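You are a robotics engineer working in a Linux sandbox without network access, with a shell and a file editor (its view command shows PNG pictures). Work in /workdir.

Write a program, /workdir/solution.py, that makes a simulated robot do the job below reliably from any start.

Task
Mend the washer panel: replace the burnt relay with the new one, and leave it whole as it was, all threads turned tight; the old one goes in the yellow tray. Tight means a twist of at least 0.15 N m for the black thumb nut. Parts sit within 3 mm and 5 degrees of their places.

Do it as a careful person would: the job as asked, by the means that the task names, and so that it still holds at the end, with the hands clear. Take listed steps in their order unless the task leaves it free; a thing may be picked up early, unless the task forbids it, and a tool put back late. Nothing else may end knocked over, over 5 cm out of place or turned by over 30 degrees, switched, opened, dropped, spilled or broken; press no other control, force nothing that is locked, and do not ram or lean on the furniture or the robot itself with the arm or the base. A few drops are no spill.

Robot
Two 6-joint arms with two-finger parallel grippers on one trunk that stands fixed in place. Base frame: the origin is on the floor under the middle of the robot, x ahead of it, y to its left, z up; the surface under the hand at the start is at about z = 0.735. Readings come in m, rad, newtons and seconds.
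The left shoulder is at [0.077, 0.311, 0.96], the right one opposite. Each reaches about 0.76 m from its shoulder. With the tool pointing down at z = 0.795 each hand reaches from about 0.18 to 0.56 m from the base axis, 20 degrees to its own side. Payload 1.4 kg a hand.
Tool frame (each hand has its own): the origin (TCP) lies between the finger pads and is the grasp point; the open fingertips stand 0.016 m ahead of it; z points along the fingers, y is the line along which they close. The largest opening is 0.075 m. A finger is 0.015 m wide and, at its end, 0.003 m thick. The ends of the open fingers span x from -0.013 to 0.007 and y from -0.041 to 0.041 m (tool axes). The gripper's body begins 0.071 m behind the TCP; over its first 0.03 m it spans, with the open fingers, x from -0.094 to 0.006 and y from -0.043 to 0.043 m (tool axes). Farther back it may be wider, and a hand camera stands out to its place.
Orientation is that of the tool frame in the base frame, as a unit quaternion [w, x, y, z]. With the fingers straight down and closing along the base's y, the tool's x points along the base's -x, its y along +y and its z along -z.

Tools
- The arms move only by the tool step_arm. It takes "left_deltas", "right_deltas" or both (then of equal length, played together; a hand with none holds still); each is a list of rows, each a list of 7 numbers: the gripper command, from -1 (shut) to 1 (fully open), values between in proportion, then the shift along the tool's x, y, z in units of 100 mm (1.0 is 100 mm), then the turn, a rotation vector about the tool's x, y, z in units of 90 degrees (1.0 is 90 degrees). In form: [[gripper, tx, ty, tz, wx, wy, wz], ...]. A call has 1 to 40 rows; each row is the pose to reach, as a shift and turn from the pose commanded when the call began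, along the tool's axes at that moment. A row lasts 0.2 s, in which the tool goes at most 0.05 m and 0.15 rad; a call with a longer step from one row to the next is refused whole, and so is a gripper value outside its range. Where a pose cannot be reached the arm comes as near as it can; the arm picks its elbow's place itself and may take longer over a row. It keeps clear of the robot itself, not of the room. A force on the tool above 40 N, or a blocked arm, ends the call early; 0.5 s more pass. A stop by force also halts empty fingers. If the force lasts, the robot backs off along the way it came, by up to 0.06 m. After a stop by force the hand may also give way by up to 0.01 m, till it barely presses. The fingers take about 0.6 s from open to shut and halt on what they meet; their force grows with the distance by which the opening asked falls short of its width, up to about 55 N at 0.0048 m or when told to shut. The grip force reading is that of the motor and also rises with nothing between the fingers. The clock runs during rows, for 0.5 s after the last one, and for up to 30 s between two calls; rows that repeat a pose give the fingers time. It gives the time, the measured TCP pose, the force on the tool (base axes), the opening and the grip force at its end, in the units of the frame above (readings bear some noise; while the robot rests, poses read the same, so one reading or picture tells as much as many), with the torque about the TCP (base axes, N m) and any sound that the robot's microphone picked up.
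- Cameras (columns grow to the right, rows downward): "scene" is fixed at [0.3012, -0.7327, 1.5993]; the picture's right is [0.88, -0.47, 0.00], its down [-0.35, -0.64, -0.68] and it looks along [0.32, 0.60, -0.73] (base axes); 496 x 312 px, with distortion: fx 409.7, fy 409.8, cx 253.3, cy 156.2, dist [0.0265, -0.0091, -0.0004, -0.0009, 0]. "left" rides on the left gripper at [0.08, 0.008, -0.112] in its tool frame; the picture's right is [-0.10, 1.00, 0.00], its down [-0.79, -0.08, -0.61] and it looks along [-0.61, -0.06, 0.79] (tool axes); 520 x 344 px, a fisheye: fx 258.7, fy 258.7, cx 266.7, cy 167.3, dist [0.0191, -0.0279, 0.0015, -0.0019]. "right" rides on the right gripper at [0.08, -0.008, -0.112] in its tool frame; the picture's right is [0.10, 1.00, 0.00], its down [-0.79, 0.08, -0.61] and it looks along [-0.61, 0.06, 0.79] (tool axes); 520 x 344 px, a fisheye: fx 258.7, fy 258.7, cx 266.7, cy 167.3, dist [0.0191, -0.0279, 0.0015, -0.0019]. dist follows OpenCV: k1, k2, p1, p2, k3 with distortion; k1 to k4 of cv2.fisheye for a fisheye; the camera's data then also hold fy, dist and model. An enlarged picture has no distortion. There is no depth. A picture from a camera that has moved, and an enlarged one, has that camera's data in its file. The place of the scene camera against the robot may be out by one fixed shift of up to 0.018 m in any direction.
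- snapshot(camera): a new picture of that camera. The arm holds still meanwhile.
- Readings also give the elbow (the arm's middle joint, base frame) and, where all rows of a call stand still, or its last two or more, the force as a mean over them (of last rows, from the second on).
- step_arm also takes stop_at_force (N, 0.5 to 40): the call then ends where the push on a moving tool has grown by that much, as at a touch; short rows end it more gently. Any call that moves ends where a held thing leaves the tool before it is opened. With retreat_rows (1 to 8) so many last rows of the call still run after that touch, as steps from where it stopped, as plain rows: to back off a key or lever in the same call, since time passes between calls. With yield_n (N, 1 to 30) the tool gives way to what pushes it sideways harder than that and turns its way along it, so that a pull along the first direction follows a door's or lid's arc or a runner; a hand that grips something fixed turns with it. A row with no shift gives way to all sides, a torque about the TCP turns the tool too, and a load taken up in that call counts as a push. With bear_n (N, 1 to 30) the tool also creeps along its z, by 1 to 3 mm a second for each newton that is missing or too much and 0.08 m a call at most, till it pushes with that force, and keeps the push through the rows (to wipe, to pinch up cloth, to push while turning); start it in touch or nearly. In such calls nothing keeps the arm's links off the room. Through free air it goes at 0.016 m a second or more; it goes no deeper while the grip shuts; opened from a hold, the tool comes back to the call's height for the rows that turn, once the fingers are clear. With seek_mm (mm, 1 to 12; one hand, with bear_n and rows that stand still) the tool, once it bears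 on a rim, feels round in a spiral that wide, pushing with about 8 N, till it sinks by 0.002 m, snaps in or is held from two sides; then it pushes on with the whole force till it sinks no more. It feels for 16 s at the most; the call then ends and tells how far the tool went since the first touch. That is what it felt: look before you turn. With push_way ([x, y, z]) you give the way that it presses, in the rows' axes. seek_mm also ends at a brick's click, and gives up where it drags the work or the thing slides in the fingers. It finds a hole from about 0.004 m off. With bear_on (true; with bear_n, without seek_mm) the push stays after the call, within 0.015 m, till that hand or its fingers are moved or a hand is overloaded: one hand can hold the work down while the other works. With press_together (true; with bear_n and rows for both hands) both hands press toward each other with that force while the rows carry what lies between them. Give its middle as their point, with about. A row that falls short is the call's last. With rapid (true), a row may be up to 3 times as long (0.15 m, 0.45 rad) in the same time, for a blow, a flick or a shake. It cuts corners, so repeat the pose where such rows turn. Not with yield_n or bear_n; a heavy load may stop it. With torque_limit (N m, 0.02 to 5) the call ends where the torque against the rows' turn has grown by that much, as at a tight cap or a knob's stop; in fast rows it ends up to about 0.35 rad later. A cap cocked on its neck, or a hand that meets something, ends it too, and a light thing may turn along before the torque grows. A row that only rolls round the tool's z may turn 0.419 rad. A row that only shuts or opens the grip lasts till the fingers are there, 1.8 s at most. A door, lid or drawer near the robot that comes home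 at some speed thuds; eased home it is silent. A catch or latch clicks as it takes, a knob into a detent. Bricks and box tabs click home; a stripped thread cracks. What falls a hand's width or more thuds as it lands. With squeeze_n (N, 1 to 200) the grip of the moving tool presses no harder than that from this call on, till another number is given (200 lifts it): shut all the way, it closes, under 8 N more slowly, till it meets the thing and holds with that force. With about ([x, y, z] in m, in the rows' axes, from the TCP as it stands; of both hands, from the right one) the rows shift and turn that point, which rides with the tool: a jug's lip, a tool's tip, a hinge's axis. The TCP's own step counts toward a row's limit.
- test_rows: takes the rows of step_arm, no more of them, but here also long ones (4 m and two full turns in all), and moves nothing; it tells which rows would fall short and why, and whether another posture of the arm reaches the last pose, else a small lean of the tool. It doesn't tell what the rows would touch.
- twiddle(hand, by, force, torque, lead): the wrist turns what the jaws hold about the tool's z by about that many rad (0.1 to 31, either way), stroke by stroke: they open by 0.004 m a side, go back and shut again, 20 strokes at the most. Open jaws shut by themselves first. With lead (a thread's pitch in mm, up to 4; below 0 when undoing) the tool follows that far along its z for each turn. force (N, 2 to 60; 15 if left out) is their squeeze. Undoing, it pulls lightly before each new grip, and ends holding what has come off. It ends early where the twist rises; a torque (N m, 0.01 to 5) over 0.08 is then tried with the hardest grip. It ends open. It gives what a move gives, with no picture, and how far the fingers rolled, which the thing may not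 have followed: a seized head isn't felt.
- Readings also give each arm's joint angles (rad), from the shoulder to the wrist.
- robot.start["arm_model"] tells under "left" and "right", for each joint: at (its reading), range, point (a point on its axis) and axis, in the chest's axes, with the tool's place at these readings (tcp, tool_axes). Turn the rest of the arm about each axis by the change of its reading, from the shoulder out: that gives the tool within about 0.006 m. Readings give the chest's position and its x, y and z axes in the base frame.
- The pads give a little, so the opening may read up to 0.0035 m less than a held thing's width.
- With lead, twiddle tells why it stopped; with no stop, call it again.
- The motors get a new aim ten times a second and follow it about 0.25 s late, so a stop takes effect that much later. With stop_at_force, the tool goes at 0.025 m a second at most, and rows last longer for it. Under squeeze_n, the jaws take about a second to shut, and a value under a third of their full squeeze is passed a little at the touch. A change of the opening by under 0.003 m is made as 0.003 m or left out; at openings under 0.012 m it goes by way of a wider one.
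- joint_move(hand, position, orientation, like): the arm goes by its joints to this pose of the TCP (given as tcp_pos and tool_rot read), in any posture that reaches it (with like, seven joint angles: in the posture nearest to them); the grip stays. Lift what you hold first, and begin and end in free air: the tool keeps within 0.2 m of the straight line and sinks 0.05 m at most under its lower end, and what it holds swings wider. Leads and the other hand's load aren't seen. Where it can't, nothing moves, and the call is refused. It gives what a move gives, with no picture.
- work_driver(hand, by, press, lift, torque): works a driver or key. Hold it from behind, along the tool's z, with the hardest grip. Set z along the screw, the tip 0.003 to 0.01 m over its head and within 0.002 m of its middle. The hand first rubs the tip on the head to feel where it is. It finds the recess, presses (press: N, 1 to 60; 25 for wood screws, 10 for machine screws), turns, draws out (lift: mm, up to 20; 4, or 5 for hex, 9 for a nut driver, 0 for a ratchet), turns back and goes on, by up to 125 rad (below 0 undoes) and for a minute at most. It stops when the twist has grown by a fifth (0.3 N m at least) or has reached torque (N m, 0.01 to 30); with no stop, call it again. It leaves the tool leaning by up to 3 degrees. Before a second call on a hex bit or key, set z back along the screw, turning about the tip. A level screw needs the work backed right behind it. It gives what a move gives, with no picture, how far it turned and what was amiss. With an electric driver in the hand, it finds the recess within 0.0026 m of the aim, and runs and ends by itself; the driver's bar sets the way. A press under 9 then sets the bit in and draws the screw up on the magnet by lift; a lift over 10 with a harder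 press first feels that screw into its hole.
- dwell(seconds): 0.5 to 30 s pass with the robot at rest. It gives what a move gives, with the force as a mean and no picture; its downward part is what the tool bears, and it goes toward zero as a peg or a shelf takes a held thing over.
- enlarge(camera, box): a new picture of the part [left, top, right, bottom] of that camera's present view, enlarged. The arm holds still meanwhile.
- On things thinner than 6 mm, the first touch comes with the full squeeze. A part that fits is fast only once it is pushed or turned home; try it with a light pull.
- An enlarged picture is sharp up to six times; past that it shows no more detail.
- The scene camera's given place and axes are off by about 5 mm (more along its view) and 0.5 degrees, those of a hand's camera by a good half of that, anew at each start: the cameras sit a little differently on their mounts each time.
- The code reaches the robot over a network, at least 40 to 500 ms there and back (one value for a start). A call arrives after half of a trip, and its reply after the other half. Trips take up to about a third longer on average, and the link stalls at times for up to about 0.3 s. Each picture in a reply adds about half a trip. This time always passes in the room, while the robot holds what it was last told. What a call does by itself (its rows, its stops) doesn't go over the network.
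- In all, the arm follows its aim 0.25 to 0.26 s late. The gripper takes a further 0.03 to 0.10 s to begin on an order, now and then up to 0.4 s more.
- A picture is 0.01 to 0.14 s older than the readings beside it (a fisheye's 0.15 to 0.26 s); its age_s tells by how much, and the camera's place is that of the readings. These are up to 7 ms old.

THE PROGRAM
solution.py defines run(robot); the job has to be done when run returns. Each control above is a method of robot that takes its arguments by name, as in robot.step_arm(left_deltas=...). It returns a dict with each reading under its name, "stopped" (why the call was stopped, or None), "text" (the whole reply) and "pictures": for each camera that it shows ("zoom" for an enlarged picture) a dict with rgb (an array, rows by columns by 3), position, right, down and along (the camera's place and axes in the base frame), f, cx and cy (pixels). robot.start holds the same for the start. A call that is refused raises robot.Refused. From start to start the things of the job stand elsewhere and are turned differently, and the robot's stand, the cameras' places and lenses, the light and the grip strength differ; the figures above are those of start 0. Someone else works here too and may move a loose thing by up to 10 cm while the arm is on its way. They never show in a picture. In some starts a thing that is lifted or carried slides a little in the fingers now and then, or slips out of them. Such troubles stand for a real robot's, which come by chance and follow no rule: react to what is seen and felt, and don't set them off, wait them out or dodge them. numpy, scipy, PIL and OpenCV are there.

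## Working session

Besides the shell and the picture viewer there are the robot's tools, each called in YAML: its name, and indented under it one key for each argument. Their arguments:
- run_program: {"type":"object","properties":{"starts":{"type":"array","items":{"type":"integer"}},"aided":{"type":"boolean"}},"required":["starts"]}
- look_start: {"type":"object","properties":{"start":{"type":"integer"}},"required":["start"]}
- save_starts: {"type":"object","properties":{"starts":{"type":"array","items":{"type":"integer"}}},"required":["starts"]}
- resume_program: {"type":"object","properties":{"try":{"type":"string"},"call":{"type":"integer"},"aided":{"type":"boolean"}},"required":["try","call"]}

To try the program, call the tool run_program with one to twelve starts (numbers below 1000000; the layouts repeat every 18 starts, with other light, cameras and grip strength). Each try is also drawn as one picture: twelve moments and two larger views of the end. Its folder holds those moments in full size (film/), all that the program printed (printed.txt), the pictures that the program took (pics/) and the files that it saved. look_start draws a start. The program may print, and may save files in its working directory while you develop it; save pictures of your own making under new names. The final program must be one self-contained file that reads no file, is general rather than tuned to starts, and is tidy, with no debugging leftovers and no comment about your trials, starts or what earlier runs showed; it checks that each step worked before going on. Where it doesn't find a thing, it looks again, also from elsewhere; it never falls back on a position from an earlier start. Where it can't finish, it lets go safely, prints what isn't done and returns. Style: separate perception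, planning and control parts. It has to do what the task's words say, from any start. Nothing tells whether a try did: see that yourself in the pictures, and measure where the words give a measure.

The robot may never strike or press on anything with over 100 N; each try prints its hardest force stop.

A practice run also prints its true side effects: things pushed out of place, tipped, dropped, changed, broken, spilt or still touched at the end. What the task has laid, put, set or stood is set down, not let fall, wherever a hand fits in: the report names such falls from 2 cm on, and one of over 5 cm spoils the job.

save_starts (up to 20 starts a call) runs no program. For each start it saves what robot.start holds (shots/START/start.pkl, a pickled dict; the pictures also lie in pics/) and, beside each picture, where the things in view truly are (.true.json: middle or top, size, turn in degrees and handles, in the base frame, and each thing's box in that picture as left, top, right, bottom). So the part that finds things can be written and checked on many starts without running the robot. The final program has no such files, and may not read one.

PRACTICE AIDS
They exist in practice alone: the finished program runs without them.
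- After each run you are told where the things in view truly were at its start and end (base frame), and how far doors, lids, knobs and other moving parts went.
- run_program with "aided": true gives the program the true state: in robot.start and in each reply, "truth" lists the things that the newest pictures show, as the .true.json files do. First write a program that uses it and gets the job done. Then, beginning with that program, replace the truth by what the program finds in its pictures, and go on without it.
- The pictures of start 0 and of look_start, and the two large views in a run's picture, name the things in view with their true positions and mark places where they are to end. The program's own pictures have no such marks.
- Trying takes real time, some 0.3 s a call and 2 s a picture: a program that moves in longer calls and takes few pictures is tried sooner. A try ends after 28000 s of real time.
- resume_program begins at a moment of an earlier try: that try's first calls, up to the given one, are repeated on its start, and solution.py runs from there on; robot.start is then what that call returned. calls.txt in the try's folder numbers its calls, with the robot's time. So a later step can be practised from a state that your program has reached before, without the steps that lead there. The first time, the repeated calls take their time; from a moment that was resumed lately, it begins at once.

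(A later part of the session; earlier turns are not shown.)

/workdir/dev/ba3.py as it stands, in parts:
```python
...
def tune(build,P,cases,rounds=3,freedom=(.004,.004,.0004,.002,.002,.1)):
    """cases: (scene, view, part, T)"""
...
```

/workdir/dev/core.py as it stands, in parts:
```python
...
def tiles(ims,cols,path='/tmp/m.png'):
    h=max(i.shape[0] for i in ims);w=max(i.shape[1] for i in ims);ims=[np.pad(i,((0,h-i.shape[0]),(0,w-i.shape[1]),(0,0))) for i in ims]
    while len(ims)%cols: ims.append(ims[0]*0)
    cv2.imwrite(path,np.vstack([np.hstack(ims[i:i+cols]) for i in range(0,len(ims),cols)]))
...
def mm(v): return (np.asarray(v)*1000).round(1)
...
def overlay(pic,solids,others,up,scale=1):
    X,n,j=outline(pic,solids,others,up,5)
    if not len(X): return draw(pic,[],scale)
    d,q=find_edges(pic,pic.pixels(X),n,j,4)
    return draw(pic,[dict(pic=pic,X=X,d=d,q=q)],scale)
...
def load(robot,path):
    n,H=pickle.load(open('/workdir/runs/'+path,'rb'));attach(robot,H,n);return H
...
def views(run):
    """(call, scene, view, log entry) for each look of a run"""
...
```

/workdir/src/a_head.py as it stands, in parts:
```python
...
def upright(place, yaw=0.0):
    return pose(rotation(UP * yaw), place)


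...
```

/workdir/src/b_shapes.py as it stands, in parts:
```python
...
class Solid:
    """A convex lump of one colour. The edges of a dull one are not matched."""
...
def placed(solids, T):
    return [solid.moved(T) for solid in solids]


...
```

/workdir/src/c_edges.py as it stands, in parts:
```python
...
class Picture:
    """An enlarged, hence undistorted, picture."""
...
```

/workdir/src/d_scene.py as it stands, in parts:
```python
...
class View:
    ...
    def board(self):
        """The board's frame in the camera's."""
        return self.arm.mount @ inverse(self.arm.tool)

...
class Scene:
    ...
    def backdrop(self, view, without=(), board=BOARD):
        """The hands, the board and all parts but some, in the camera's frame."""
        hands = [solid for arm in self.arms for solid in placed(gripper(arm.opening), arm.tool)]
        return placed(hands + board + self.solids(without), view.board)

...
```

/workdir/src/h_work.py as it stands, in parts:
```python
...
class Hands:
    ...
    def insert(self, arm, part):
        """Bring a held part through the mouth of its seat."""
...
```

```bash
cd /workdir; cat src/h_work.py
```

```text
# ======================================================================================
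# Control: skills
# ======================================================================================

HELD = np.array([3 * MM, 0.5 * MM, 2 * MM, 0.01, 0.02, 0.01])      # how a part may lie in the fingers
NUT_OPENING = 0.042
WRIST_STIFFNESS = 8.3            # N m at the nut for each rad that the wrist's roll trails its command
FIRM_TWIST = 0.29                # N m


class Hands:
    """What the two hands can do with the parts."""

    def __init__(self, robot):
        self.left, self.right = Arm(robot, 'left'), Arm(robot, 'right')
        self.left.partner, self.right.partner = self.right, self.left
        self.scene = Scene([self.left, self.right])
        self.resting = []

    def held_by(self, arm):
        return next((part for part in self.scene.parts if part.hand is arm), None)

    # ---- getting about

    def travel(self, arm, target, alone=True):
        """Go up, across and down, no higher than what stands on the way asks for."""
        if alone:
            self.rest(arm.partner)
        if arm in self.resting:
            self.resting.remove(arm)
        part = self.held_by(arm)
        lowest = TIP if part is None else part.pose[:3, 3]
        start, end = carry(arm.tool, lowest), carry(target, lowest)
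        radius = 0.045 if part is None else 0.025 + part.size[1] / 2 * (part.size[1] > FULL_OPENING) + 0.015
        height = safe_height(start, end, radius, BOARD + self.scene.solids([part])) + 0.02
        if np.linalg.norm((end - start)[:2]) < 0.012 and np.linalg.norm(gap(target, arm.tool)[3:]) < 0.2:
            height = 0.0
        path = arm.line(shifted(arm.tool, UP * (height - start[2])), 0.015) if start[2] < height - 3 * MM else []
        above = shifted(target, UP * (height - end[2])) if end[2] < height - 3 * MM else target
        try:
            path += arm.line(above, 0.03, path[-1] if path else None)
        except Trouble:
            path += arm.arc(above, path[-1] if path else arm.q)
        arm.follow(path if above is target else path + arm.line(target, 0.015, path[-1]))

    def rest(self, arm):
        if arm not in self.resting:
            place = carry(arm.calibration.foot(), arm.chain.points[0] * [0, 1.1, 0] + [0.3, 0, 0])
            self.travel(arm, aimed([place[0], place[1], 0.17], 0, 10 * DEG), alone=False)
            self.resting.append(arm)

    def rise(self, arm, height):
        arm.glide(shifted(arm.tool, UP * height), free=False)

    # ---- finding

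    def survey(self):
        """Find the board with each hand's camera."""
        for arm, side in ((self.left, 1), (self.right, -1)):
            for x, y in ((0, 0.08), (0, 0), (0.06, 0.08), (-0.06, 0.08), (0, 0.2), (0, -0.08)):
                place = np.array([x, side * y, 0.02])
                target = lookout(arm, place)
                if target is not None:
                    self.travel(arm, target)
                    self.scene.mount_camera(arm)
                    if self.scene.find_board(arm, place):
                        break
            else:
                raise Trouble('the panel was not found')

    def find(self, arm, part, place, radius=0.13):
        """Look for a part about a place, then round about it and with the other hand."""
        ring = [(0, 0), (-0.1, 0), (0.08, 0), (0, 0.14), (0, -0.14), (-0.12, 0.14), (-0.12, -0.14), (-0.2, 0)]
        for looker, (dx, dy) in itertools.product((arm, arm.partner), ring):
            aim = np.array([place[0] + dx, place[1] + dy, 0.01])
            target = lookout(looker, aim, 0.15)
            if target is not None:
                self.travel(looker, target)
                if self.scene.spot(part, self.scene.look(looker, aim, (165,)), aim, radius):
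                    return
        raise Trouble(f'the {part.name} was not found')

    def sight(self, arm, part):
        """Look closely at a part below the hand; the view if the part is there."""
        scene, centre = self.scene, part.pose[:3, 3] + UP * part.size[2] / 2
        view = scene.look(arm, centre, (150, 70) if part.fitted and part is not scene.fascia else (165,))
        if not part.fitted:
            return scene.spot(part, view, centre, 0.03) and view
        scene.refit_panel(view)
        return view.placed and view

    def offset(self, arm, part):
        """How far a part on the panel is seen to be from its seat, as a nudge."""
        for _ in range(3):
            view = self.sight(arm, part)
            offset = self.scene.offset(part, view) if view else None
            if offset is not None:
                return offset
            arm.glide(shifted(arm.tool, [0.006, 0, 0.012]))
        return None

    # ---- taking and setting down

    def reach_for(self, arm, part, goals, yaws=None):
        """Bring the open fingers round a part; the grip, or None if none leads to a goal."""
        for _ in range(6):
            obstacles = BOARD + self.scene.solids([part])
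            grip = plan_grip(arm, part, goals(), yaws, obstacles)
            if grip is None:
                return None
            before = part.pose
            arm.width = grip.opening
            self.travel(arm, shifted(before @ grip.tool, UP * (part.size[2] - part.hold + 0.028)))
            if not self.sight(arm, part):
                if not part.fitted:
                    self.find(arm, part, before[:3, 3])
            elif np.linalg.norm(gap(part.pose, before) * [1, 1, 1, 0, 0, 0.06]) < 0.012:
                target = part.pose @ grip.tool
                if np.linalg.norm(gap(part.pose, before)[:3]) > 3 * MM:
                    arm.glide(shifted(target, UP * (part.size[2] - part.hold + 0.012)))
                arm.glide(target)
                arm.trim(target, TIP, 1.2 * MM, tries=4)
                return grip
        raise Trouble(f'the {part.name} could not be approached')

    def close(self, arm, part, grip):
        """Shut the fingers on a part; True if they hold it."""
        arm.set_width(0, part.squeeze)
        if not grip.width - 0.0045 < arm.opening < grip.width + 0.003:
            arm.set_width(grip.opening)
            self.rise(arm, 0.03)
            return False
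        seen, meant = inverse(arm.tool) @ part.pose, inverse(grip.tool)
        part.pose = pose(rotation(gap(seen, meant)[3:] * [0, 1, 0]) @ meant[:3, :3], seen[:3, 3] * [1, 0, 1])
        part.hand, arm.load = arm, arm.opening
        return True

    def take(self, arms, part, goals, yaws=None, holds=None):
        """Take a part with the first of some hands that can bring it to a goal; that hand, or None.

        A push fit needs the other hand to hold the panel down at one of some places.
        """
        for arm in arms:
            for _ in range(4):
                grip = self.reach_for(arm, part, goals, yaws(arm) if yaws else None)
                if grip is None:
                    break
                if self.pull_off(arm, part, grip, holds) if holds and part.fitted else self.close(arm, part, grip):
                    return arm
            else:
                raise Trouble(f'the {part.name} could not be taken')
        return None

    def lift_out(self, arm, part):
        """Draw a held part straight up out of its seat; True if it has come."""
        start = part.where()[2, 3]
        arm.glide(shifted(arm.tool, UP * (max(part.mouth, start) + 0.012 - start)), 0.005, free=False)
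        part.fitted = part.where()[2, 3] < start + 0.006
        return not part.fitted

    def let_go(self, arm, part, T=None):
        """Open the fingers and draw them off; the part is left upright, or at T."""
        here = part.where()
        arm.relax()
        arm.set_width(min(FULL_OPENING, arm.opening + 0.016))
        part.hand = None
        part.pose = upright(here[:3, 3], yaw_of(here)) if T is None else T
        self.rise(arm, part.size[2] - part.hold + 0.018)

    def set_down(self, arm, part, goals):
        """Stand a held part at the first of some poses where nothing is in the way."""
        for goal in goals[:4]:
            target = goal @ inverse(part.pose)
            if not arm.reaches(target):
                continue
            self.travel(arm, shifted(target, UP * 0.012))
            path = arm.line(shifted(target, -UP * 3 * MM), 0.006)
            push = arm.lead(path)[-1] + arm.bearing(path[-1], -2.5 * UP, TIP)
            arm.play([*arm.lead(path), push, push, push])
            if part.where()[2, 3] < goal[2, 3] + 0.008:
                here = part.where()
                return self.let_go(arm, part, upright([here[0, 3], here[1, 3], goal[2, 3]], yaw_of(here)))
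        raise Trouble(f'no place to set the {part.name} down')

    # ---- pulling off

    def hold_down(self, helper, places, puller, width):
        target = plan_helper(helper, places, puller, puller.q, width)
        side = np.sign(carry(target, TIP)[1] - puller.tip[1])
        helper.width = 0.0
        self.travel(helper, shifted(target, [0, 0.04 * side, 0.04]), alone=False)
        helper.glide(shifted(target, UP * 0.014))
        self.scene.look(helper, carry(target, TIP), (150,))
        helper.trim(shifted(target, UP * 0.008), TIP, 2 * MM, 3 * MM, 3)
        helper.glide(shifted(target, -UP * 3 * MM), 0.005, free=False)
        q = helper.q
        push = helper.bearing(q, plan_force(helper, q, TIP, -MOST_FORCE), TIP)
        helper.play([q + helper.sag + push * s for s in np.linspace(0.1, 1, 12)])
        if abs(gap(target, helper.tool)[2]) > 0.009:
            self.release_hold(helper, side)
            raise Trouble('the panel is not held down')
        return side

    def release_hold(self, helper, side):
        helper.relax()
        self.rise(helper, 0.02)
        helper.glide(shifted(helper.tool, [-0.01, 0.05 * side, 0.02]), 0.02)

    def pull(self, arm):
        """Pull harder and harder till the held part pops off."""
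        q, start, arm.heard = arm.q, arm.tip[2], ''
        last = start
        for wanted in (6, 10, 13, 16, *range(18, 38, 2)):
            command = q + arm.sag + arm.bearing(q, plan_force(arm, q, TIP, wanted), TIP)
            arm.play([command] * 2)
            if arm.heard or arm.tip[2] > last + 5 * MM:
                break
            last = arm.tip[2]
        if arm.heard_of('pop'):
            arm.relax()
            return True
        arm.play([command + (q + arm.sag - command) * s for s in eased(10)])
        return False

    def pull_off(self, arm, part, grip, places):
        helper = arm.partner
        side = self.hold_down(helper, places, arm, grip.opening)
        try:
            done = self.close(arm, part, grip) and self.pull(arm)
        finally:
            self.release_hold(helper, side)
        if done:
            part.fitted = False
        elif part.hand:
            self.let_go(arm, part, self.scene.seat(part))
        return done

    # ---- fitting

    def check_hold(self, arm, part):
        """Look at the seat and at how the part lies in the fingers."""
        scene = self.scene
        view = scene.look(arm, part.where()[:3, 3], (150,) if part is scene.fascia else (150, 60))
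        if part is not scene.fascia:
            scene.refit_panel(view)
        return scene.refit(part, view, HELD)

    def watch(self, arm, part):
        """The fascia hides the housing from the hand that holds it, so the other hand looks."""
        watcher, side = arm.partner, 1 if arm is self.right else -1
        if watcher in self.resting:
            self.travel(watcher, aimed([-0.075, 0.175 * side, 0.11], -0.35 * side, 15 * DEG), alone=False)
        view = self.scene.look(watcher, np.array([0, 0.06 * side, 0.035]), (130,))
        self.scene.refit_panel(view)
        return view.placed and self.scene.refit(part, view, [1 * MM, 3 * MM, 1 * MM, 0.01, 0.003, 0.003])

    def look_over(self, arm, part):
        return self.watch(arm, part) if part is self.scene.fascia else self.check_hold(arm, part)

    def line_up(self, arm, part, goal):
        """Hold a part just over its seat, from where the shoulder will dip it into the mouth."""
        def target(lowest, highest):
            way, over = arm.swing(part.pose[:3, 3]), np.clip(part.where()[2, 3] - part.mouth, lowest, highest)
            return shifted(at_height(goal(), part.mouth), way / way[2] * over) @ inverse(part.pose)

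        self.check_hold(arm, part)
        if part is self.scene.fascia:
            self.watch(arm, part)
        arm.glide(target(4 * MM, 4 * MM), 0.006)
        self.look_over(arm, part)
        for _ in range(3):
            if arm.trim(target(2.5 * MM, 5 * MM), part.pose[:3, 3], 0.5 * MM, tries=4, spin=min(0.025, MM / part.size[1])):
                break

    def lower(self, arm, part, goal):
        """Let a part down into its seat, wriggling where it catches; True if it went in."""
        point, stalls, before = part.pose[:3, 3], 0, np.inf
        if part.where()[2, 3] > part.mouth:
            arm.dip(point, part.where()[2, 3] - part.mouth + 3 * MM)
        while part.where()[2, 3] > part.depth:
            stalls = stalls + 1 if before - part.where()[2, 3] < 1 * MM else 0
            if stalls > 6:
                return False
            before = part.where()[2, 3]
            path = arm.line(at_height(goal, max(before - 0.007, part.depth - 0.003)) @ inverse(part.pose), 0.004)
            commands = list(arm.lead(path))
            if stalls:
                middle = np.r_[path[-1][0], commands[-1][1:3], path[-1][3:]]
                commands = [middle + arm.bearing(path[-1], (0.6 + 0.45 * stalls) * size * level(k * 0.9) - 1.5 * UP, point)
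                            for k, size in enumerate([0.5, 1, 1, 1, 1, 1, 1, 1, 0.5, 0])]
            arm.play(commands + commands[-1:])
        return True

    def push_home(self, arm, part):
        """Push harder and harder till the part snaps in."""
        q, point = arm.q, part.pose[:3, 3]
        for wanted in range(6, 37, 3):
            if arm.heard_of('snap', 'click'):
                break
            arm.play([q + arm.sag + arm.bearing(q, plan_force(arm, q, point, -wanted), point)] * 2)
        arm.relax()
        return arm.heard_of('snap', 'click')

    def insert(self, arm, part):
        """Bring a held part through the mouth of its seat."""
        scene = self.scene
        hover = {scene.fascia: 0.066, scene.hood: 0.045}.get(part, part.mouth + 0.012)
        self.travel(arm, at_height(scene.seat(part), hover) @ inverse(part.pose))
        for dx, dy in ((0, 0), (0, 0), (1, 0), (-1, 0), (0, 1), (0, -1)):
            def goal():
                return shifted(scene.seat(part), np.array([dx, dy, 0]) * 1.2 * MM)

            self.line_up(arm, part, goal)
            arm.heard = ''
            for _ in range(3):
                if self.lower(arm, part, goal()):
                    self.look_over(arm, part)
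                    if part.where()[2, 3] < part.depth + 0.7 * MM:
                        return
                else:
                    break
            arm.relax()
            arm.glide(at_height(goal(), part.mouth + 0.01) @ inverse(part.pose), free=False)
        raise Trouble(f'the {part.name} does not go into its seat')

    # ---- turning nuts

    def straddle(self, arm, nut, way):
        """Bring the open fingers round a nut on its stud; the joint path of a stroke, and its angle."""
        def stroke():
            centre = self.scene.seat(nut)[:3, 3] + UP * nut.hold
            T, swing = plan_stroke(arm, centre)
            return [swivelled(T, centre, way * swing * (2 * s - 1)) for s in np.r_[0, eased(10)]], 2 * swing

        arm.width = NUT_OPENING
        self.travel(arm, shifted(stroke()[0][0], UP * 0.03))
        self.sight(arm, nut)
        poses, angle = stroke()
        arm.glide(poses[0])
        arm.trim(poses[0], TIP, 1 * MM, tries=4)
        path = [arm.q]
        for T in poses:
            path.append(arm.joints_for(T, path[-1]))
        return np.array(path[1:]), angle

    def spin(self, arm, nut, turns, squeeze):
        """Turn a nut stroke by stroke, undoing it for turns above 0. The squeeze sets where the fingers slip."""
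        path, angle = self.straddle(arm, nut, np.sign(turns))
        go, back, correction = arm.lead(path[1:], path[0]), arm.lead(path[-2::-1], path[-1]), np.zeros(6)
        for _ in range(int(np.ceil(abs(turns) * 2 * np.pi / angle))):
            arm.play([arm.command, *go, go[-1], go[-1], *(back + np.outer(eased(len(back)), correction))],
                     [0] * (len(go) + 2) + [NUT_OPENING] * (len(back) + 1), rapid=True, squeeze_n=squeeze)
            correction += 0.5 * (path[0] - arm.q)

    def tighten(self, arm, nut):
        """With the fingers round a nut, twist it firmly; True if it stood the twist without turning on."""
        arm.relax()
        arm.set_width(0, 48)
        q, T, centre, twist = arm.q, arm.tool, self.scene.seat(nut)[:3, 3], 0.0
        for angle in np.arange(0.03, 0.2, 0.015) if abs(arm.opening - nut.size[0]) < 0.005 else ():
            command = arm.lead([arm.joints_for(swivelled(T, centre, -angle))], q)[0]
            arm.play([command] * 3)
            twist = max(twist, (abs(command[5] - arm.q[5]) - arm.friction[5]) * WRIST_STIFFNESS)
            if twist > FIRM_TWIST:
                break
        arm.relax()
        arm.set_width(NUT_OPENING)
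        if arm.heard_of('crack'):
            raise Trouble(f'the thread of the {nut.name} has stripped')
        return twist > 0.7 * FIRM_TWIST
```

```bash
cd /workdir; cat src/i_job.py; cat dev/core.py dev/job.py dev/ba3.py; cat /tmp/v.py tools/ed.py tools/last.sh; ls runs | tail -5
```

```text
# ======================================================================================
# The job
# ======================================================================================

TURNS, THREAD = 6, 6 * MM          # of a nut, from tight to free
PARKING = {'knob': (-0.125, -0.06), 'right nut': (-0.125, -0.15), 'left nut': (-0.125, 0.15), 'fascia': (-0.205, 0),
           'hood': (-0.125, 0.085), 'burnt relay': (-0.125, 0.01), 'new relay': (-0.125, 0.21)}
HOLDS = {'knob': [(6, 16, 45), (6, 28, 45)], 'burnt relay': [(8, -3, 38.7)]}      # mm, for the second hand


class Job:
    def __init__(self, robot):
        self.hands = Hands(robot)
        self.scene, self.left, self.right = self.hands.scene, self.hands.left, self.hands.right

    def steps(self):
        scene = self.scene
        return [('find the panel and the parts', self.survey),
                ('pull the knob off', self.remove, scene.knob),
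                ('undo the right nut', self.undo, scene.right_nut),
                ('undo the left nut', self.undo, scene.left_nut),
                ('lift the fascia off', self.remove, scene.fascia),
                ('lift the hood off', self.remove, scene.hood),
                ('pull the burnt relay out', self.remove, scene.old_relay),
                ('put the burnt relay in the tray', self.scrap, scene.old_relay),
                ('plug the new relay in', self.fit, scene.new_relay),
                ('put the hood back', self.fit, scene.hood),
                ('put the fascia back', self.fit, scene.fascia),
                ('do the left nut up', self.fasten, scene.left_nut),
                ('do the right nut up', self.fasten, scene.right_nut),
                ('push the knob on', self.fit, scene.knob),
                ('draw the hands back', self.withdraw)]

    # ---- who takes what, and how

    def arms_for(self, part):
        """The hands that may handle a part, the one on its side of the panel first."""
        y = carry(inverse(self.left.calibration.foot()), self.scene.seat(part)[:3, 3])[1] \
            if part is self.scene.fascia else part.home[1, 3]
        return [self.left, self.right] if y > 0 else [self.right, self.left]

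    def yaws_for(self, part):
        """The hand's yaws against a part with which the fingers have room at its seat."""
        def yaws(arm):
            if part is self.scene.fascia:
                return [90 * DEG if arm is self.right else -90 * DEG]
            return [0.0] if part.period else None

        return yaws

    def parking(self, part, yaws=(0,)):
        return free_spots(part, PARKING[part.name], yaws, BOARD + self.scene.solids([part]))

    # ---- the steps

    def survey(self):
        self.hands.survey()
        self.hands.find(self.right, self.scene.tray, np.array([0, -0.255, 0]))
        self.hands.find(self.left, self.scene.new_relay, np.array([-0.03, 0.25, 0]))

    def remove(self, part):
        """Take a part off the panel and stand it on the mat; False if it does not come."""
        hands = self.hands
        holds = [carry(self.scene.housing.pose, np.array(place) * MM) for place in HOLDS.get(part.name, ())]
        arm = hands.take(self.arms_for(part), part, lambda: self.parking(part), self.yaws_for(part), holds)
        if arm is None:
            raise Trouble(f'the {part.name} is out of reach')
        if part.fitted and not hands.lift_out(arm, part):
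            hands.let_go(arm, part)
            return False
        hands.set_down(arm, part, self.parking(part))
        return True

    def undo(self, nut):
        hands, arm, turns = self.hands, self.arms_for(nut)[0], TURNS
        for _ in range(3):
            if nut.fitted:
                hands.spin(arm, nut, turns + 0.5, 45)
                hands.rise(arm, 0.025)
                offset = hands.offset(arm, nut)
                turns = 1 if offset is None else max(1, TURNS * (1 - offset[2] / THREAD))
                nut.pose = shifted(self.scene.seat(nut), UP * THREAD)
            if turns < 2.5 or not nut.fitted:
                if self.remove(nut):
                    return True
        return False

    def scrap(self, relay):
        """Stand the burnt relay in the tray."""
        hands, scene, tray = self.hands, self.scene, self.scene.tray

        def goals():
            place = carry(tray.pose, UP * 4 * MM)
            return [upright(place, yaw_of(relay.where()) + turn * DEG) for turn in (0, 20, -20, 45, -45)]

        arm = hands.take([self.right, self.left], relay, goals)
        if arm is None:
            raise Trouble('the tray is out of reach')
        for _ in range(4):
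            before = tray.pose[:3, 3]
            targets = [at_height(goal, 0.05) @ inverse(relay.pose) for goal in goals()]
            hands.travel(arm, next(filter(arm.reaches, targets), targets[0]))
            if not hands.sight(arm, tray):
                hands.find(arm, tray, before)
            elif np.linalg.norm(tray.pose[:3, 3] - before) < 0.015:
                hands.set_down(arm, relay, goals())
                return bool(hands.sight(arm, relay)) and abs(carry(inverse(tray.pose), relay.pose[:3, 3])[:2]).max() < 0.03
        return False

    def bring(self, part):
        """Take a part from where it stands and let it down into its seat; the hand that holds it."""
        hands = self.hands
        for _ in range(3):
            arm = hands.take(self.arms_for(part), part, lambda: [self.scene.seat(part)], self.yaws_for(part))
            if arm is not None:
                hands.insert(arm, part)
                return arm

            def spots():
                return self.parking(part, np.array([0, 25, -25, 50, -50]) * DEG)

            arm = hands.take(self.arms_for(part), part, spots)
            if arm is None:
                break
            hands.set_down(arm, part, spots())
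        raise Trouble(f'the {part.name} is out of reach')

    def fit(self, part):
        """Put a part in its place on the panel; True if it is seen to sit there."""
        hands, scene = self.hands, self.scene
        arm = self.bring(part)
        home = part not in (scene.knob, scene.new_relay) or hands.push_home(arm, part)
        hands.let_go(arm, part, scene.seat(part))
        part.fitted = True
        offset = hands.offset(arm, part)
        return home and offset is not None and abs(offset[2]) < 2.5 * MM and np.linalg.norm(offset[3:5]) < 4 * DEG

    def fasten(self, nut):
        hands, turns = self.hands, TURNS + 0.3
        arm = self.bring(nut)
        hands.let_go(arm, nut, shifted(self.scene.seat(nut), UP * THREAD))
        nut.fitted = True
        for _ in range(4):
            hands.spin(arm, nut, -turns, 20)
            tight = hands.tighten(arm, nut)
            nut.pose = self.scene.seat(nut)
            hands.rise(arm, 0.025)
            offset = hands.offset(arm, nut)
            if tight and offset is not None and offset[2] < 2.5 * MM:
                return True
            turns = 2 if offset is None else max(1, TURNS * offset[2] / THREAD)
        return False

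    def withdraw(self):
        for arm in (self.left, self.right):
            self.hands.rest(arm)
import glob,pickle,time,sys,os
for _f in sorted(glob.glob('/workdir/src/[a-z]_*.py')):
    exec(compile(open(_f).read(),_f,'exec'))
np.set_printoptions(precision=4,suppress=True,linewidth=170)
class Spy:
    """counts calls and logs replies"""
    def __init__(s,robot,n=0): s._r=robot;s.start=robot.start;s.Refused=robot.Refused;s.n=n;s.log=[];s.arms={}
    def __getattr__(s,k):
        f=getattr(s._r,k)
        def g(**kw):
            r=f(**kw);s.n+=1
            ex={a:b for a,b in r.items() if not (a.startswith(('left_','right_','chest')) or a in('text','pictures','time_s','stopped','truth') or a=='stops so far' or a.startswith('stopped in') or 'joints allow' in a or 'times; it has' in a)}
            if ex or r['stopped']: print(f'   [{s.n}] {k}:',r['stopped'],ex)
            e=dict(n=s.n,kind=k,kw=kw,r={a:b for a,b in r.items() if a!='text'})
            if k=='enlarge' and kw['camera'] in s.arms:
                a=s.arms[kw['camera']];e.update(q=a.q,qc=a.command,opening=a.opening,mount=a.mount,tool=a.tool if a.calibration else None)
            s.log.append(e)
            return r
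        return g
def checkpoint(spy,name,state):
    rs=[(a,a.robot,a.reply) for a in spy.arms.values()]
    for a,_,_ in rs: a.robot=None;a.reply=None
    pickle.dump((spy.n,spy.arms,state),open(f'ck_{name}.pkl','wb'))
    for a,r,p in rs: a.robot=r;a.reply=p
    print(f'== checkpoint {name} at call {spy.n}')
def restore(robot,path):
    n,arms,state=pickle.load(open(path,'rb'))
    spy=Spy(robot,n);spy.arms=arms
    for a in arms.values(): a.robot=spy
    return spy,arms,state
def save(spy): pickle.dump(spy.log,open('log.pkl','wb'))
def truth(robot,name): return [t for t in robot.start['truth'] if t['name']==name]
def tool_at(place,yaw,lean,point=(0,0,0.016)):
    R=rotation(UP*yaw)@rotation([0,-lean,0])@np.diag([-1.,1,-1])
    return pose(R,np.array(place)-R@point)
def draw(pic,infos,scale=2):
    im=cv2.resize(pic.rgb[...,::-1].astype(np.uint8),None,fx=scale,fy=scale,interpolation=cv2.INTER_CUBIC)
    for o in infos:
        if o['pic'] is not pic: continue
        for uv,d,q in zip(pic.pixels(o['X']),o['d'],o['q']):
            c=(0,255,0) if q>0 and abs(d)<1.3 else (0,0,255) if q>0 else (255,0,255)
            cv2.circle(im,tuple(int(round(((a+.5)*scale-.5)*16)) for a in uv),int(8*scale+4),c,-1,cv2.LINE_AA,4)
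    return im
def render(pic,solids,up):
    u,v=np.meshgrid(np.arange(pic.size[0]),np.arange(pic.size[1]))
    _,w,n=cast(solids,pic.rays(np.c_[u.ravel(),v.ravel()]))
    return shade(solids,w,n,up).reshape(*u.shape,3)[...,::-1].astype(np.uint8)
def ortho(pic,board,z,xr,yr,ppm=4,grid=10):
    ys=np.arange(yr[1],yr[0],-1/ppm);xs=np.arange(xr[1],xr[0],-1/ppm)
    Y,X=np.meshgrid(ys,xs)
    uv=pic.pixels(carry(board,np.stack([X,Y,np.full_like(X,z)],-1)/1000)).astype(np.float32)
    im=cv2.remap(np.ascontiguousarray(pic.rgb[...,::-1]).astype(np.uint8),uv[...,0],uv[...,1],cv2.INTER_CUBIC)
    if grid:
        ov=im.copy()
        gy=range(int(np.ceil(yr[0]/grid))*grid,int(yr[1])+1,grid);gx=range(int(np.ceil(xr[0]/grid))*grid,int(xr[1])+1,grid)
        for y in gy: c=int(round((yr[1]-y)*ppm));cv2.line(ov,(c,0),(c,im.shape[0]),(255,0,255),1)
        for x in gx: c=int(round((xr[1]-x)*ppm));cv2.line(ov,(0,c),(im.shape[1],c),(255,0,255),1)
        im=cv2.addWeighted(im,0.7,ov,0.3,0)
        for y in gy: cv2.putText(im,str(y),(int(round((yr[1]-y)*ppm))+1,10),0,0.35,(0,255,255),1)
        for x in gx: cv2.putText(im,str(x),(0,int(round((xr[1]-x)*ppm))-1),0,0.35,(0,255,255),1)
    return im
def tiles(ims,cols,path='/tmp/m.png'):
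    h=max(i.shape[0] for i in ims);w=max(i.shape[1] for i in ims);ims=[np.pad(i,((0,h-i.shape[0]),(0,w-i.shape[1]),(0,0))) for i in ims]
    while len(ims)%cols: ims.append(ims[0]*0)
    cv2.imwrite(path,np.vstack([np.hstack(ims[i:i+cols]) for i in range(0,len(ims),cols)]))
def radial(arm,p):
    d=np.array(p)-carry(arm.calibration.base,arm.chain.points[0]);return np.arctan2(d[1],d[0])
def mm(v): return (np.asarray(v)*1000).round(1)
def tr(reply,name,base):
    return [(mm(carry(base,t['centre'])).tolist(),t['yaw'],t.get('tilt')) for t in reply['truth'] if t['name']==name]
def about(T,c,angle,rise=0):
    return upright(np.array(c)+UP*rise,angle)@pose(None,-np.array(c))@T
def put_down(a,T,push=3):
    a.glide(shifted(T,[0,0,0.004]));q0=a.joints_for(T)
    a.play([a.lead([q0])[0]+a.bearing(q0,-UP*push*s,TIP) for s in(0.3,0.6,1,1)]+[q0])
def survey(sc,a,poses,aim,half=50):
    for T in poses:
        a.swing(a.joints_for(T));sc.look(a,halves=(150,));a.picture(carry(a.mount@inverse(a.tool),aim),half)
# ---------------- instrumentation
import functools
VERB=[1]
def _wrap(cls,name,post):
    f=getattr(cls,name);static=isinstance(cls.__dict__[name],staticmethod)
    def g(*a,**k):
        st=post(None,a,k,True)
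        r=f(*a,**k);post((r,st),a,k,False);return r
    setattr(cls,name,staticmethod(g) if static else g)
SPY=[None]
def _adopt(r,a,k,pre):
    v,m=a
    if pre: return v.arm.tool
    print(f'  [{SPY[0].n if SPY[0] else 0}] look {v.arm.side[0]} n={m.count} s={m.share:.2f}',mm(gap(v.arm.tool,r[1])) if r[0] else 'LOST')
_wrap(Scene,'adopt',_adopt)
def _refit(r,a,k,pre):
    sc,p,v=a[:3]
    if pre: return p.where()
    m=LASTM[0]
    if p.hand or VERB[0]>1 or not r[0] or np.abs(gap(p.where(),r[1])[:2]).max()>0.0006: print(f'     refit {p.name} n={m.count} s={m.share:.2f}',mm(gap(p.where(),r[1])),'at',mm(p.where()[:3,3]))
LASTM=[None]
def _measure(r,a,k,pre):
    if not pre:
        LASTM[0]=r[0]
_wrap(Scene,'measure',_measure);_wrap(Scene,'refit',_refit)
TN={'fascia':'white fascia','knob':'programme knob','left nut':'black thumb nut','right nut':'black thumb nut','hood':'amber splash hood','burnt relay':'burnt relay','new relay':'new relay','tray':'yellow tray','housing':'control panel housing'}
def true_pose(name,near=None):
    for e in SPY[0].log[::-1]:
        T=e['r'].get('truth')
        if T:
            b=[t for t in T if t['name']=='panel kit board'];c=[t for t in T if t['name']==TN[name]]
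            if b and c:
                B=inverse(upright([*b[0]['centre'][:2],0.735],(b[0]['yaw']+90)*DEG))
                L=[(mm(carry(B,t['centre'])-UP*t['size'][2]/2).round().tolist(),wrap(t['yaw']+90,360),t.get('tilt')) for t in c]
                return min(L,key=lambda l:np.linalg.norm(np.array(l[0])-mm(near))) if near is not None else L
            return None
def _spot(r,a,k,pre):
    if not pre:
        p=a[1];print(f'     spot {p.name}',r[0],(mm(p.pose[:3,3]),round(yaw_of(p.pose)/DEG)) if r[0] else '','true',true_pose(p.name,a[3]) if SPY[0] else '')
_wrap(Scene,'spot',_spot)
def _mount(r,a,k,pre):
    if pre: return a[0].mount
    print('  mount',a[0].side,r[0],mm(gap(inverse(r[1])@a[0].mount,np.eye(4))))
_wrap(Scene,'mount_camera',_mount)
def _trim(r,a,k,pre):
    if pre: return SPY[0].n,carry(a[1],a[2])-carry(a[0].tool,a[2])
    if SPY[0].n>r[1][0]: print('     trim',r[0],SPY[0].n-r[1][0],mm(r[1][1]),'->',mm(carry(a[1],a[2])-carry(a[0].tool,a[2])),mm(gap(a[1],a[0].tool)[3:]).round())
_wrap(Arm,'trim',_trim)
TRACE=[0];HH=[None]
def _play(r,a,k,pre):
    if not pre and TRACE[0]:
        arm=a[0];print(f'      [{SPY[0].n}] {arm.side[0]} F',arm.force,'lag',mm(arm.command-arm.q).round(),'o',arm.opening,*[(mm(p.where()[:3,3]).tolist(),true_pose(p.name,p.where()[:3,3])) for p in HH[0].scene.parts if p.hand is arm])
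_wrap(Arm,'play',_play)
def traced(cls,name):
    def post(r,a,k,pre): TRACE[0]+=1 if pre else -1
    _wrap(cls,name,post)
def overlay(pic,solids,others,up,scale=1):
    X,n,j=outline(pic,solids,others,up,5)
    if not len(X): return draw(pic,[],scale)
    d,q=find_edges(pic,pic.pixels(X),n,j,4)
    return draw(pic,[dict(pic=pic,X=X,d=d,q=q)],scale)
def dump(H,name):
    spy=SPY[0]
    for a in(H.left,H.right): a.robot=None
    pickle.dump((spy.n,H),open(f'ck_{name}.pkl','wb'))
    for a in(H.left,H.right): a.robot=spy
    print(f'== checkpoint {name} call {spy.n} t={max([e["r"].get("time_s",0) for e in spy.log]+[0])}',flush=True)
def attach(robot,H,n):
    spy=SPY[0]=Spy(robot,n);HH[0]=H
    for a in(H.left,H.right): a.robot=spy;spy.arms[a.side]=a
    return spy
def load(robot,path):
    n,H=pickle.load(open('/workdir/runs/'+path,'rb'));attach(robot,H,n);return H
def _look(r,a,k,pre):
    if not pre and SPY[0]:
        sc,arm=a[0],a[1]
        SPY[0].log[-1]['scene']=dict(n=len(r[0].pictures),aim=a[2],tools={x.side:(x.tool,x.opening,x.mount) for x in sc.arms},parts={p.name:(p.pose,p.hand.side if p.hand else None,p.fitted) for p in sc.parts})
_wrap(Scene,'look',_look)
class Still:
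    def __init__(s,side,tool,opening,mount): s.side,s.tool,s.opening,s.mount=side,tool,opening,mount
def views(run):
    """(call, scene, view, log entry) for each look of a run"""
    L=pickle.load(open(f'/workdir/runs/{run}/log.pkl','rb'));out={}
    for i,e in enumerate(L):
        if 'scene' in e:
            d=e['scene'];arms={k:Still(k,*v) for k,v in d['tools'].items()};sc=Scene(list(arms.values()))
            for p in sc.parts: p.pose,h,p.fitted=d['parts'][p.name];p.hand=arms.get(h)
            out[e['n']]=sc,View(arms[e['kw']['camera']],[Picture(x['r']['pictures']['zoom']) for x in L[i+1-d['n']:i+1]]),e
    return out
from core import *
import core
def _off(r,a,k,pre):
    if not pre: print('     offset',a[1].name,None if r[0] is None else mm(r[0]),f's={LASTM[0].share:.2f}',true_pose(a[1].name,a[1].pose[:3,3]))
core._wrap(Scene,'offset',_off)
def _say(name):
    def post(r,a,k,pre):
        if not pre:
            p=[x for x in a if isinstance(x,Part)];arm=[x for x in a if isinstance(x,Arm)]
            print(f' [{SPY[0].n}] {name}',p[0].name if p else '',r[0] if isinstance(r[0],(bool,np.bool_)) else '',*(['o',arm[0].opening] if arm else []),*([mm(p[0].where()[:3,3]),true_pose(p[0].name,p[0].where()[:3,3])] if p and p[0].pose is not None else []),flush=True)
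    core._wrap(Hands,name,post)
for n in('close','pull','lift_out','let_go','lower','push_home','tighten','hold_down','spin'): _say(n)
def drive(robot,ck=None,first=0,last=99,pre=None):
    job=Job.__new__(Job)
    if ck: H=load(robot,ck)
    else:
        spy=Spy(robot);H=Hands(spy);attach(robot,H,0)
    job.hands=H;job.scene,job.left,job.right=H.scene,H.left,H.right
    try:
        if pre: pre(job)
        for i,(name,f,*a) in list(enumerate(job.steps()))[first:last+1]:
            print('######',i,name,flush=True)
            r=f(*a);print('###### result',r)
            dump(H,str(i+1))
            if r is not None and not r: break
    finally: save(SPY[0])
"""fit size parameters of one part from views"""
from core import *
from scipy.optimize import minimize
def edge_res(sc,v,solids,T,part,reach=6):
    out=[]
    for pic in v.pictures:
        X,n,j=outline(pic,placed(solids,v.board@T),sc.backdrop(v,[part]),v.up,4)
        if len(X):
            d,q=find_edges(pic,pic.pixels(X),n,j,reach);out.append((pic,X,n,d,q))
    return out
def tune(build,P,cases,rounds=3,freedom=(.004,.004,.0004,.002,.002,.1)):
    """cases: (scene, view, part, T)"""
    names=list(P);cases=[list(c) for c in cases]
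    for rd in range(rounds):
        H=np.eye(len(names))/1.**2;b=np.zeros(len(names));S=build(P);sh=[]
        D=[[ (s2.points-s.points)/.01 for s,s2 in zip(S,build({**P,k:P[k]+.01}))] for k in names]
        allp=np.vstack([s.points for s in S]);allD=[np.vstack(d) for d in D]
        ed=np.vstack([s.edges[:,:2]+o for s,o in zip(S,np.cumsum([0]+[len(s.points) for s in S]))])
        for c in cases:
            sc,v,part,T=c;part.solids=S
            m=sc.measure(part,v,T,freedom,(14,8,6,4));c[3]=T=m.pose;sh.append(round(m.share,2));F=v.board@T
            for pic,X,n,d,q in edge_res(sc,v,S,T,part)[-1:]:
                g=np.c_[n,-(n*X[:,:2]).sum(1)/X[:,2]]*(pic.f/X[:,2:])@F[:3,:3];Xb=carry(inverse(F),X)
                a,bb=allp[ed[:,0]],allp[ed[:,1]];t=np.clip(((Xb[:,None]-a)*(bb-a)).sum(2)/((bb-a)**2).sum(1),0,1)
                k=np.linalg.norm(a+(bb-a)*t[...,None]-Xb[:,None],axis=2).argmin(1);t=t[np.arange(len(k)),k][:,None]
                A=np.stack([((dd[ed[k,0]]*(1-t)+dd[ed[k,1]]*t)*g).sum(1) for dd in allD],1)
                J=np.c_[g,np.cross(Xb,g)];w=.3*q/(1+(d/3)**2)**2
                Hc=np.linalg.inv(J.T@(J*w[:,None])+np.diag(1/np.array(freedom)**2));B=A.T@(J*w[:,None])
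                H+=A.T@(A*w[:,None])-B@Hc@B.T;b+=A.T@(w*d)-B@Hc@(J.T@(w*d))
        C=np.linalg.inv(H);x=C@b
        for k,nm in enumerate(names): P[nm]+=x[k]
    print(sh,' '.join(f'{nm}={P[nm]:.2f}({x[k]:+.2f}±{np.sqrt(C[k,k]):.2f})' for k,nm in enumerate(names)),[mm(c[3][:3,3]) for c in cases[:3]])
    return cases
import sys;sys.path.insert(0,'/workdir/dev')
from core import *
run=sys.argv[1];V=views(run);ims=[]
for arg in sys.argv[2:]:
    n,name,*k=arg.split(':');sc,v,e=V[int(n)];p=[p for p in sc.parts if p.name==name][0]
    if p.pose is None: p.pose=upright([0,-.255,.009])
    S=placed(p.solids,v.board@p.where())
    ims.append(overlay(v.pictures[int(k[0]) if k else -1],S,sc.backdrop(v,[p]),v.up))
tiles(ims,min(4,len(ims)))
def sub(f,a,b):
    f='/workdir/src/'+f;s=open(f).read();assert s.count(a)==1,(f,a,s.count(a));open(f,'w').write(s.replace(a,b))
def between(f,a,b,new):
    f='/workdir/src/'+f;s=open(f).read();assert s.count(a)==1,(f,a,s.count(a));i=s.index(a);j=s.index(b,i+1) if b else len(s);open(f,'w').write(s[:i]+new+s[j:])
#!/bin/bash
cat $(ls -d /workdir/runs/* | tail -1)/printed.txt | cut -c1-${1:-260}
026_start9
027_start9
028_start9
029_start9
030_start9
```

```bash
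cd /workdir; python3 - <<'E'
import sys;sys.path.insert(0,'/workdir/dev')
from core import *
V=views('029_start9')
print([(n,v.arm.side,len(v.pictures),mm(e['scene']['aim']).tolist()) for n,(sc,v,e) in V.items()])
L=pickle.load(open('runs/029_start9/log.pkl','rb'))
print([(e['n'],e['kw']['camera'][0],e['kw']['box'][2]-e['kw']['box'][0]) for e in L if e['kind']=='enlarge'])
print([t for t in L[-1]['r'].get('truth',[]) if t['name'] in('yellow tray','programme knob')] )
for e in L:
    if e['kind']=='enlarge':
        print([t for t in e['r'].get('truth',[]) if t['name'] in('yellow tray','programme knob')]);break
E
grep -n "spot\|knob" runs/029_start9/printed.txt | cut -c1-200
```

```text
[(511, 'right', 1, [0.0, -255.0, 10.0]), (516, 'right', 1, [-100.0, -255.0, 10.0]), (520, 'right', 1, [-125.0, 25.0, 8.5]), (525, 'right', 1, [-0.3, -255.7, 20.6]), (530, 'right', 1, [-0.3, -255.7, 10.0]), (533, 'right', 1, [-0.5, -255.8, 20.8]), (540, 'right', 1, [-2.5, -256.3, 22.0]), (544, 'left', 1, [-135.0, 142.0, 7.0]), (554, 'left', 2, [-0.7, 121.8, 69.4]), (557, 'left', 2, [0.8, 122.6, 61.5]), (568, 'left', 2, [0.7, 122.9, 51.7]), (574, 'left', 2, [0.4, 122.4, 58.0]), (606, 'left', 2, [0.5, 122.5, 52.0]), (609, 'right', 1, [-132.0, -173.0, 7.0]), (617, 'right', 2, [-0.5, -120.0, 70.4]), (620, 'right', 2, [0.0, -120.5, 62.3]), (630, 'right', 2, [-0.6, -121.4, 52.9]), (636, 'right', 2, [-0.6, -121.2, 58.0]), (663, 'right', 2, [-0.7, -121.3, 52.0]), (665, 'right', 1, [-62.0, -35.0, 18.0]), (671, 'right', 2, [-3.4, -65.0, 66.3]), (674, 'right', 2, [0.7, -64.9, 60.2]), (683, 'right', 2, [-0.1, -65.4, 46.3]), (695, 'right', 2, [-0.2, -65.3, 54.0])]
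[(511, 'r', 330), (512, 'r', 160), (513, 'r', 136), (514, 'r', 122), (516, 'r', 330), (517, 'r', 130), (518, 'r', 126), (520, 'r', 330), (521, 'r', 76), (525, 'r', 330), (526, 'r', 240), (527, 'r', 228), (528, 'r', 166), (530, 'r', 330), (531, 'r', 162), (533, 'r', 330), (534, 'r', 238), (540, 'r', 330), (541, 'r', 82), (544, 'l', 330), (545, 'l', 90), (553, 'l', 300), (554, 'l', 120), (556, 'l', 300), (557, 'l', 120), (567, 'l', 300), (568, 'l', 120), (573, 'l', 300), (574, 'l', 140), (605, 'l', 300), (606, 'l', 140), (609, 'r', 330), (610, 'r', 88), (616, 'r', 300), (617, 'r', 120), (619, 'r', 300), (620, 'r', 120), (629, 'r', 300), (630, 'r', 120), (635, 'r', 300), (636, 'r', 140), (662, 'r', 300), (663, 'r', 140), (665, 'r', 330), (666, 'r', 102), (670, 'r', 300), (671, 'r', 120), (673, 'r', 300), (674, 'r', 120), (682, 'r', 300), (683, 'r', 120), (694, 'r', 300), (695, 'r', 140)]
[{'name': 'programme knob', 'centre': [0.48, -0.081, 0.789], 'size': [0.032, 0.032, 0.018], 'yaw': -91.0, 'tilt': 0, 'foot_top_z': [0.78, 0.798]}, {'name': 'yellow tray', 'centre': [0.481, -0.27, 0.755], 'size': [0.1, 0.08, 0.022], 'yaw': -90.0, 'tilt': 0, 'foot_top_z': [0.744, 0.766]}]
[{'name': 'programme knob', 'centre': [0.418, -0.05, 0.753], 'size': [0.032, 0.032, 0.018], 'yaw': -91.0, 'tilt': 0, 'foot_top_z': [0.744, 0.762]}, {'name': 'yellow tray', 'centre': [0.48, -0.27, 0.755], 'size': [0.1, 0.08, 0.022], 'yaw': -90.0, 'tilt': 0, 'foot_top_z': [0.744, 0.766]}]
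2:     spot tray False  true ([0.0, -255.0, 9.0], 0.0, 0)
4:     spot tray True (array([  -0.3, -255.7,    9.6]), 0) true ([0.0, -255.0, 9.0], 0.0, 0)
6:     spot burnt relay True (array([-126. ,   25.4,   -0.1]), 0) true ([-125.0, 25.0, -0.0], 0.0, 0)
9:     spot tray False  true ([0.0, -255.0, 9.0], 0.0, 0)
11:     spot tray True (array([  -0.5, -255.8,    9.8]), 0) true ([0.0, -255.0, 9.0], 0.0, 0)
13:     spot tray True (array([  -0.5, -256. ,    9.5]), 0) true ([0.0, -255.0, 9.0], 0.0, 0)
16:     spot burnt relay True (array([  -2.1, -255.9,   14. ]), -89) true ([-1.0, -255.0, 12.0], -88.0, 0)
21:     spot left nut True (array([-136. ,  141.8,    0. ]), 0) true ([-135.0, 142.0, 0.0], -148.0, 0)
57:     spot right nut True (array([-133.2, -173.6,    0.4]), 0) true ([-132.0, -173.0, 0.0], -173.0, 0)
88:###### 13 push the knob on
90:     spot knob True (array([-62.7, -35.1,   9.2]), 0) true ([-62.0, -35.0, 9.0], -1.0, 0)
91: [668] close knob True o 0.0308 [-62.7 -35.1   9.2] ([-62.0, -35.0, 9.0], -1.0, 0)
93:     refit knob n=87 s=0.27 [0. 0. 0. 0. 0. 0.] at [ -3.1 -65.9  66. ]
95:     refit knob n=139 s=0.44 [0. 0. 0. 0. 0. 0.] at [  0.4 -64.4  60.1]
100: [681] lower knob True o 0.0308 [ -0.1 -65.4  46.3] ([0.0, -65.0, 47.0], -1.0, 0)
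102:     refit knob n=121 s=0.41 [0. 0. 0. 0. 0. 0.] at [ -0.1 -65.2  46.3]
111: [690] push_home knob True o 0.0308 [ -1.2 -65.2  44.5] ([0.0, -66.0, 45.0], -1.0, 0)
112: [693] let_go knob  o 0.0468 [ -0.2 -65.3  45. ] ([0.0, -66.0, 45.0], -1.0, 0)
114:     offset knob [  0.2   0.2  -0.3 -14.2  36.7  -1.2] s=0.35 ([0.0, -66.0, 45.0], -1.0, 0)
```

```bash
cd /workdir; python3 - <<'E'
import sys;sys.path.insert(0,'/workdir/dev')
from core import *
L=pickle.load(open('runs/029_start9/log.pkl','rb'))
P={e['n']:e['r']['pictures']['zoom']['rgb'][...,::-1] for e in L if e['kind']=='enlarge'}
tiles([P[n] for n in (511,531,525,534,666,674)],3)
E
```

```text
(no output)
```

View /tmp/m.png

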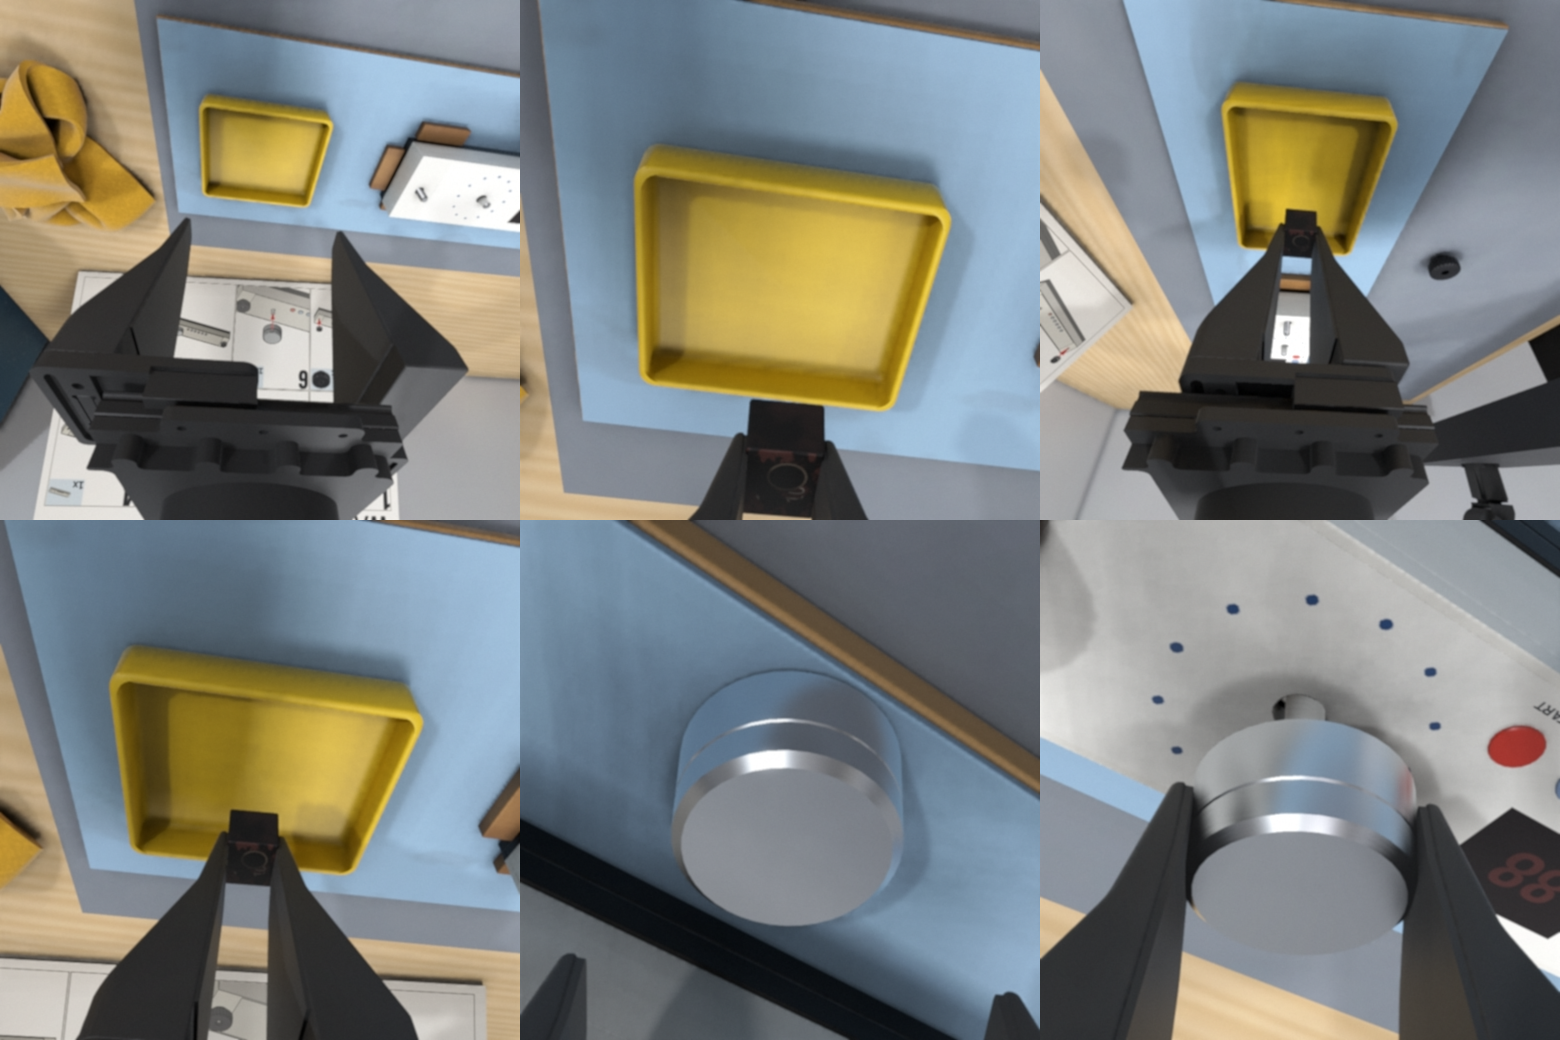

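```bash
cd /workdir; cat > /tmp/t1.py <<'E'
import sys;sys.path.insert(0,'/workdir/dev')
from ba3 import *
V=views('029_start9');L=pickle.load(open('runs/029_start9/log.pkl','rb'))
PP={e['n']:Picture(e['r']['pictures']['zoom']) for e in L if e['kind']=='enlarge'}
def build(P):
    def wall(L,W):
        return [(s*(L-i-a),W-i-b,z) for s in(-1,1) for z,i in((0,P['t']),(P['h'],0)) for a,b in((P['r'],0),(.3*P['r'],.3*P['r']),(3.5,3.5))]
    X,Y=P['x'],P['y']
    return [box((-36,36),(-46,46),(0,3),YELLOW,dull=True)]+[Solid([(a,s*b,z) for a,b,z in wall(X,Y)],YELLOW) for s in(-1,1)]+[Solid([(s*b,a,z) for a,b,z in wall(Y,X)],YELLOW) for s in(-1,1)]
cases=[]
for n,k in((511,512),(516,517),(525,526),(530,531),(533,534)):
    sc,v,e=V[n];v.pictures=[PP[k]];cases.append((sc,v,sc.tray,upright([0,-.255,.009])))
P=dict(t=1,h=22,r=6,x=40,y=50)
cases=tune(build,P,cases,4)
tiles([overlay(v.pictures[0],placed(p.solids,v.board@T),sc.backdrop(v,[p]),v.up) for sc,v,p,T in cases],3)
E
python3 /tmp/t1.py
```

```text
[0.6, 0.75, 0.57, 0.52, 0.71] t=0.23(+0.03±0.11) h=19.16(-0.03±0.30) r=6.18(-0.04±0.17) x=41.15(+0.12±0.08) y=51.44(+0.14±0.09) [array([   2.5, -255.4,    7.1]), array([   4.9, -255.4,    7.2]), array([  -1.8, -252. ,    8.4])]
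```

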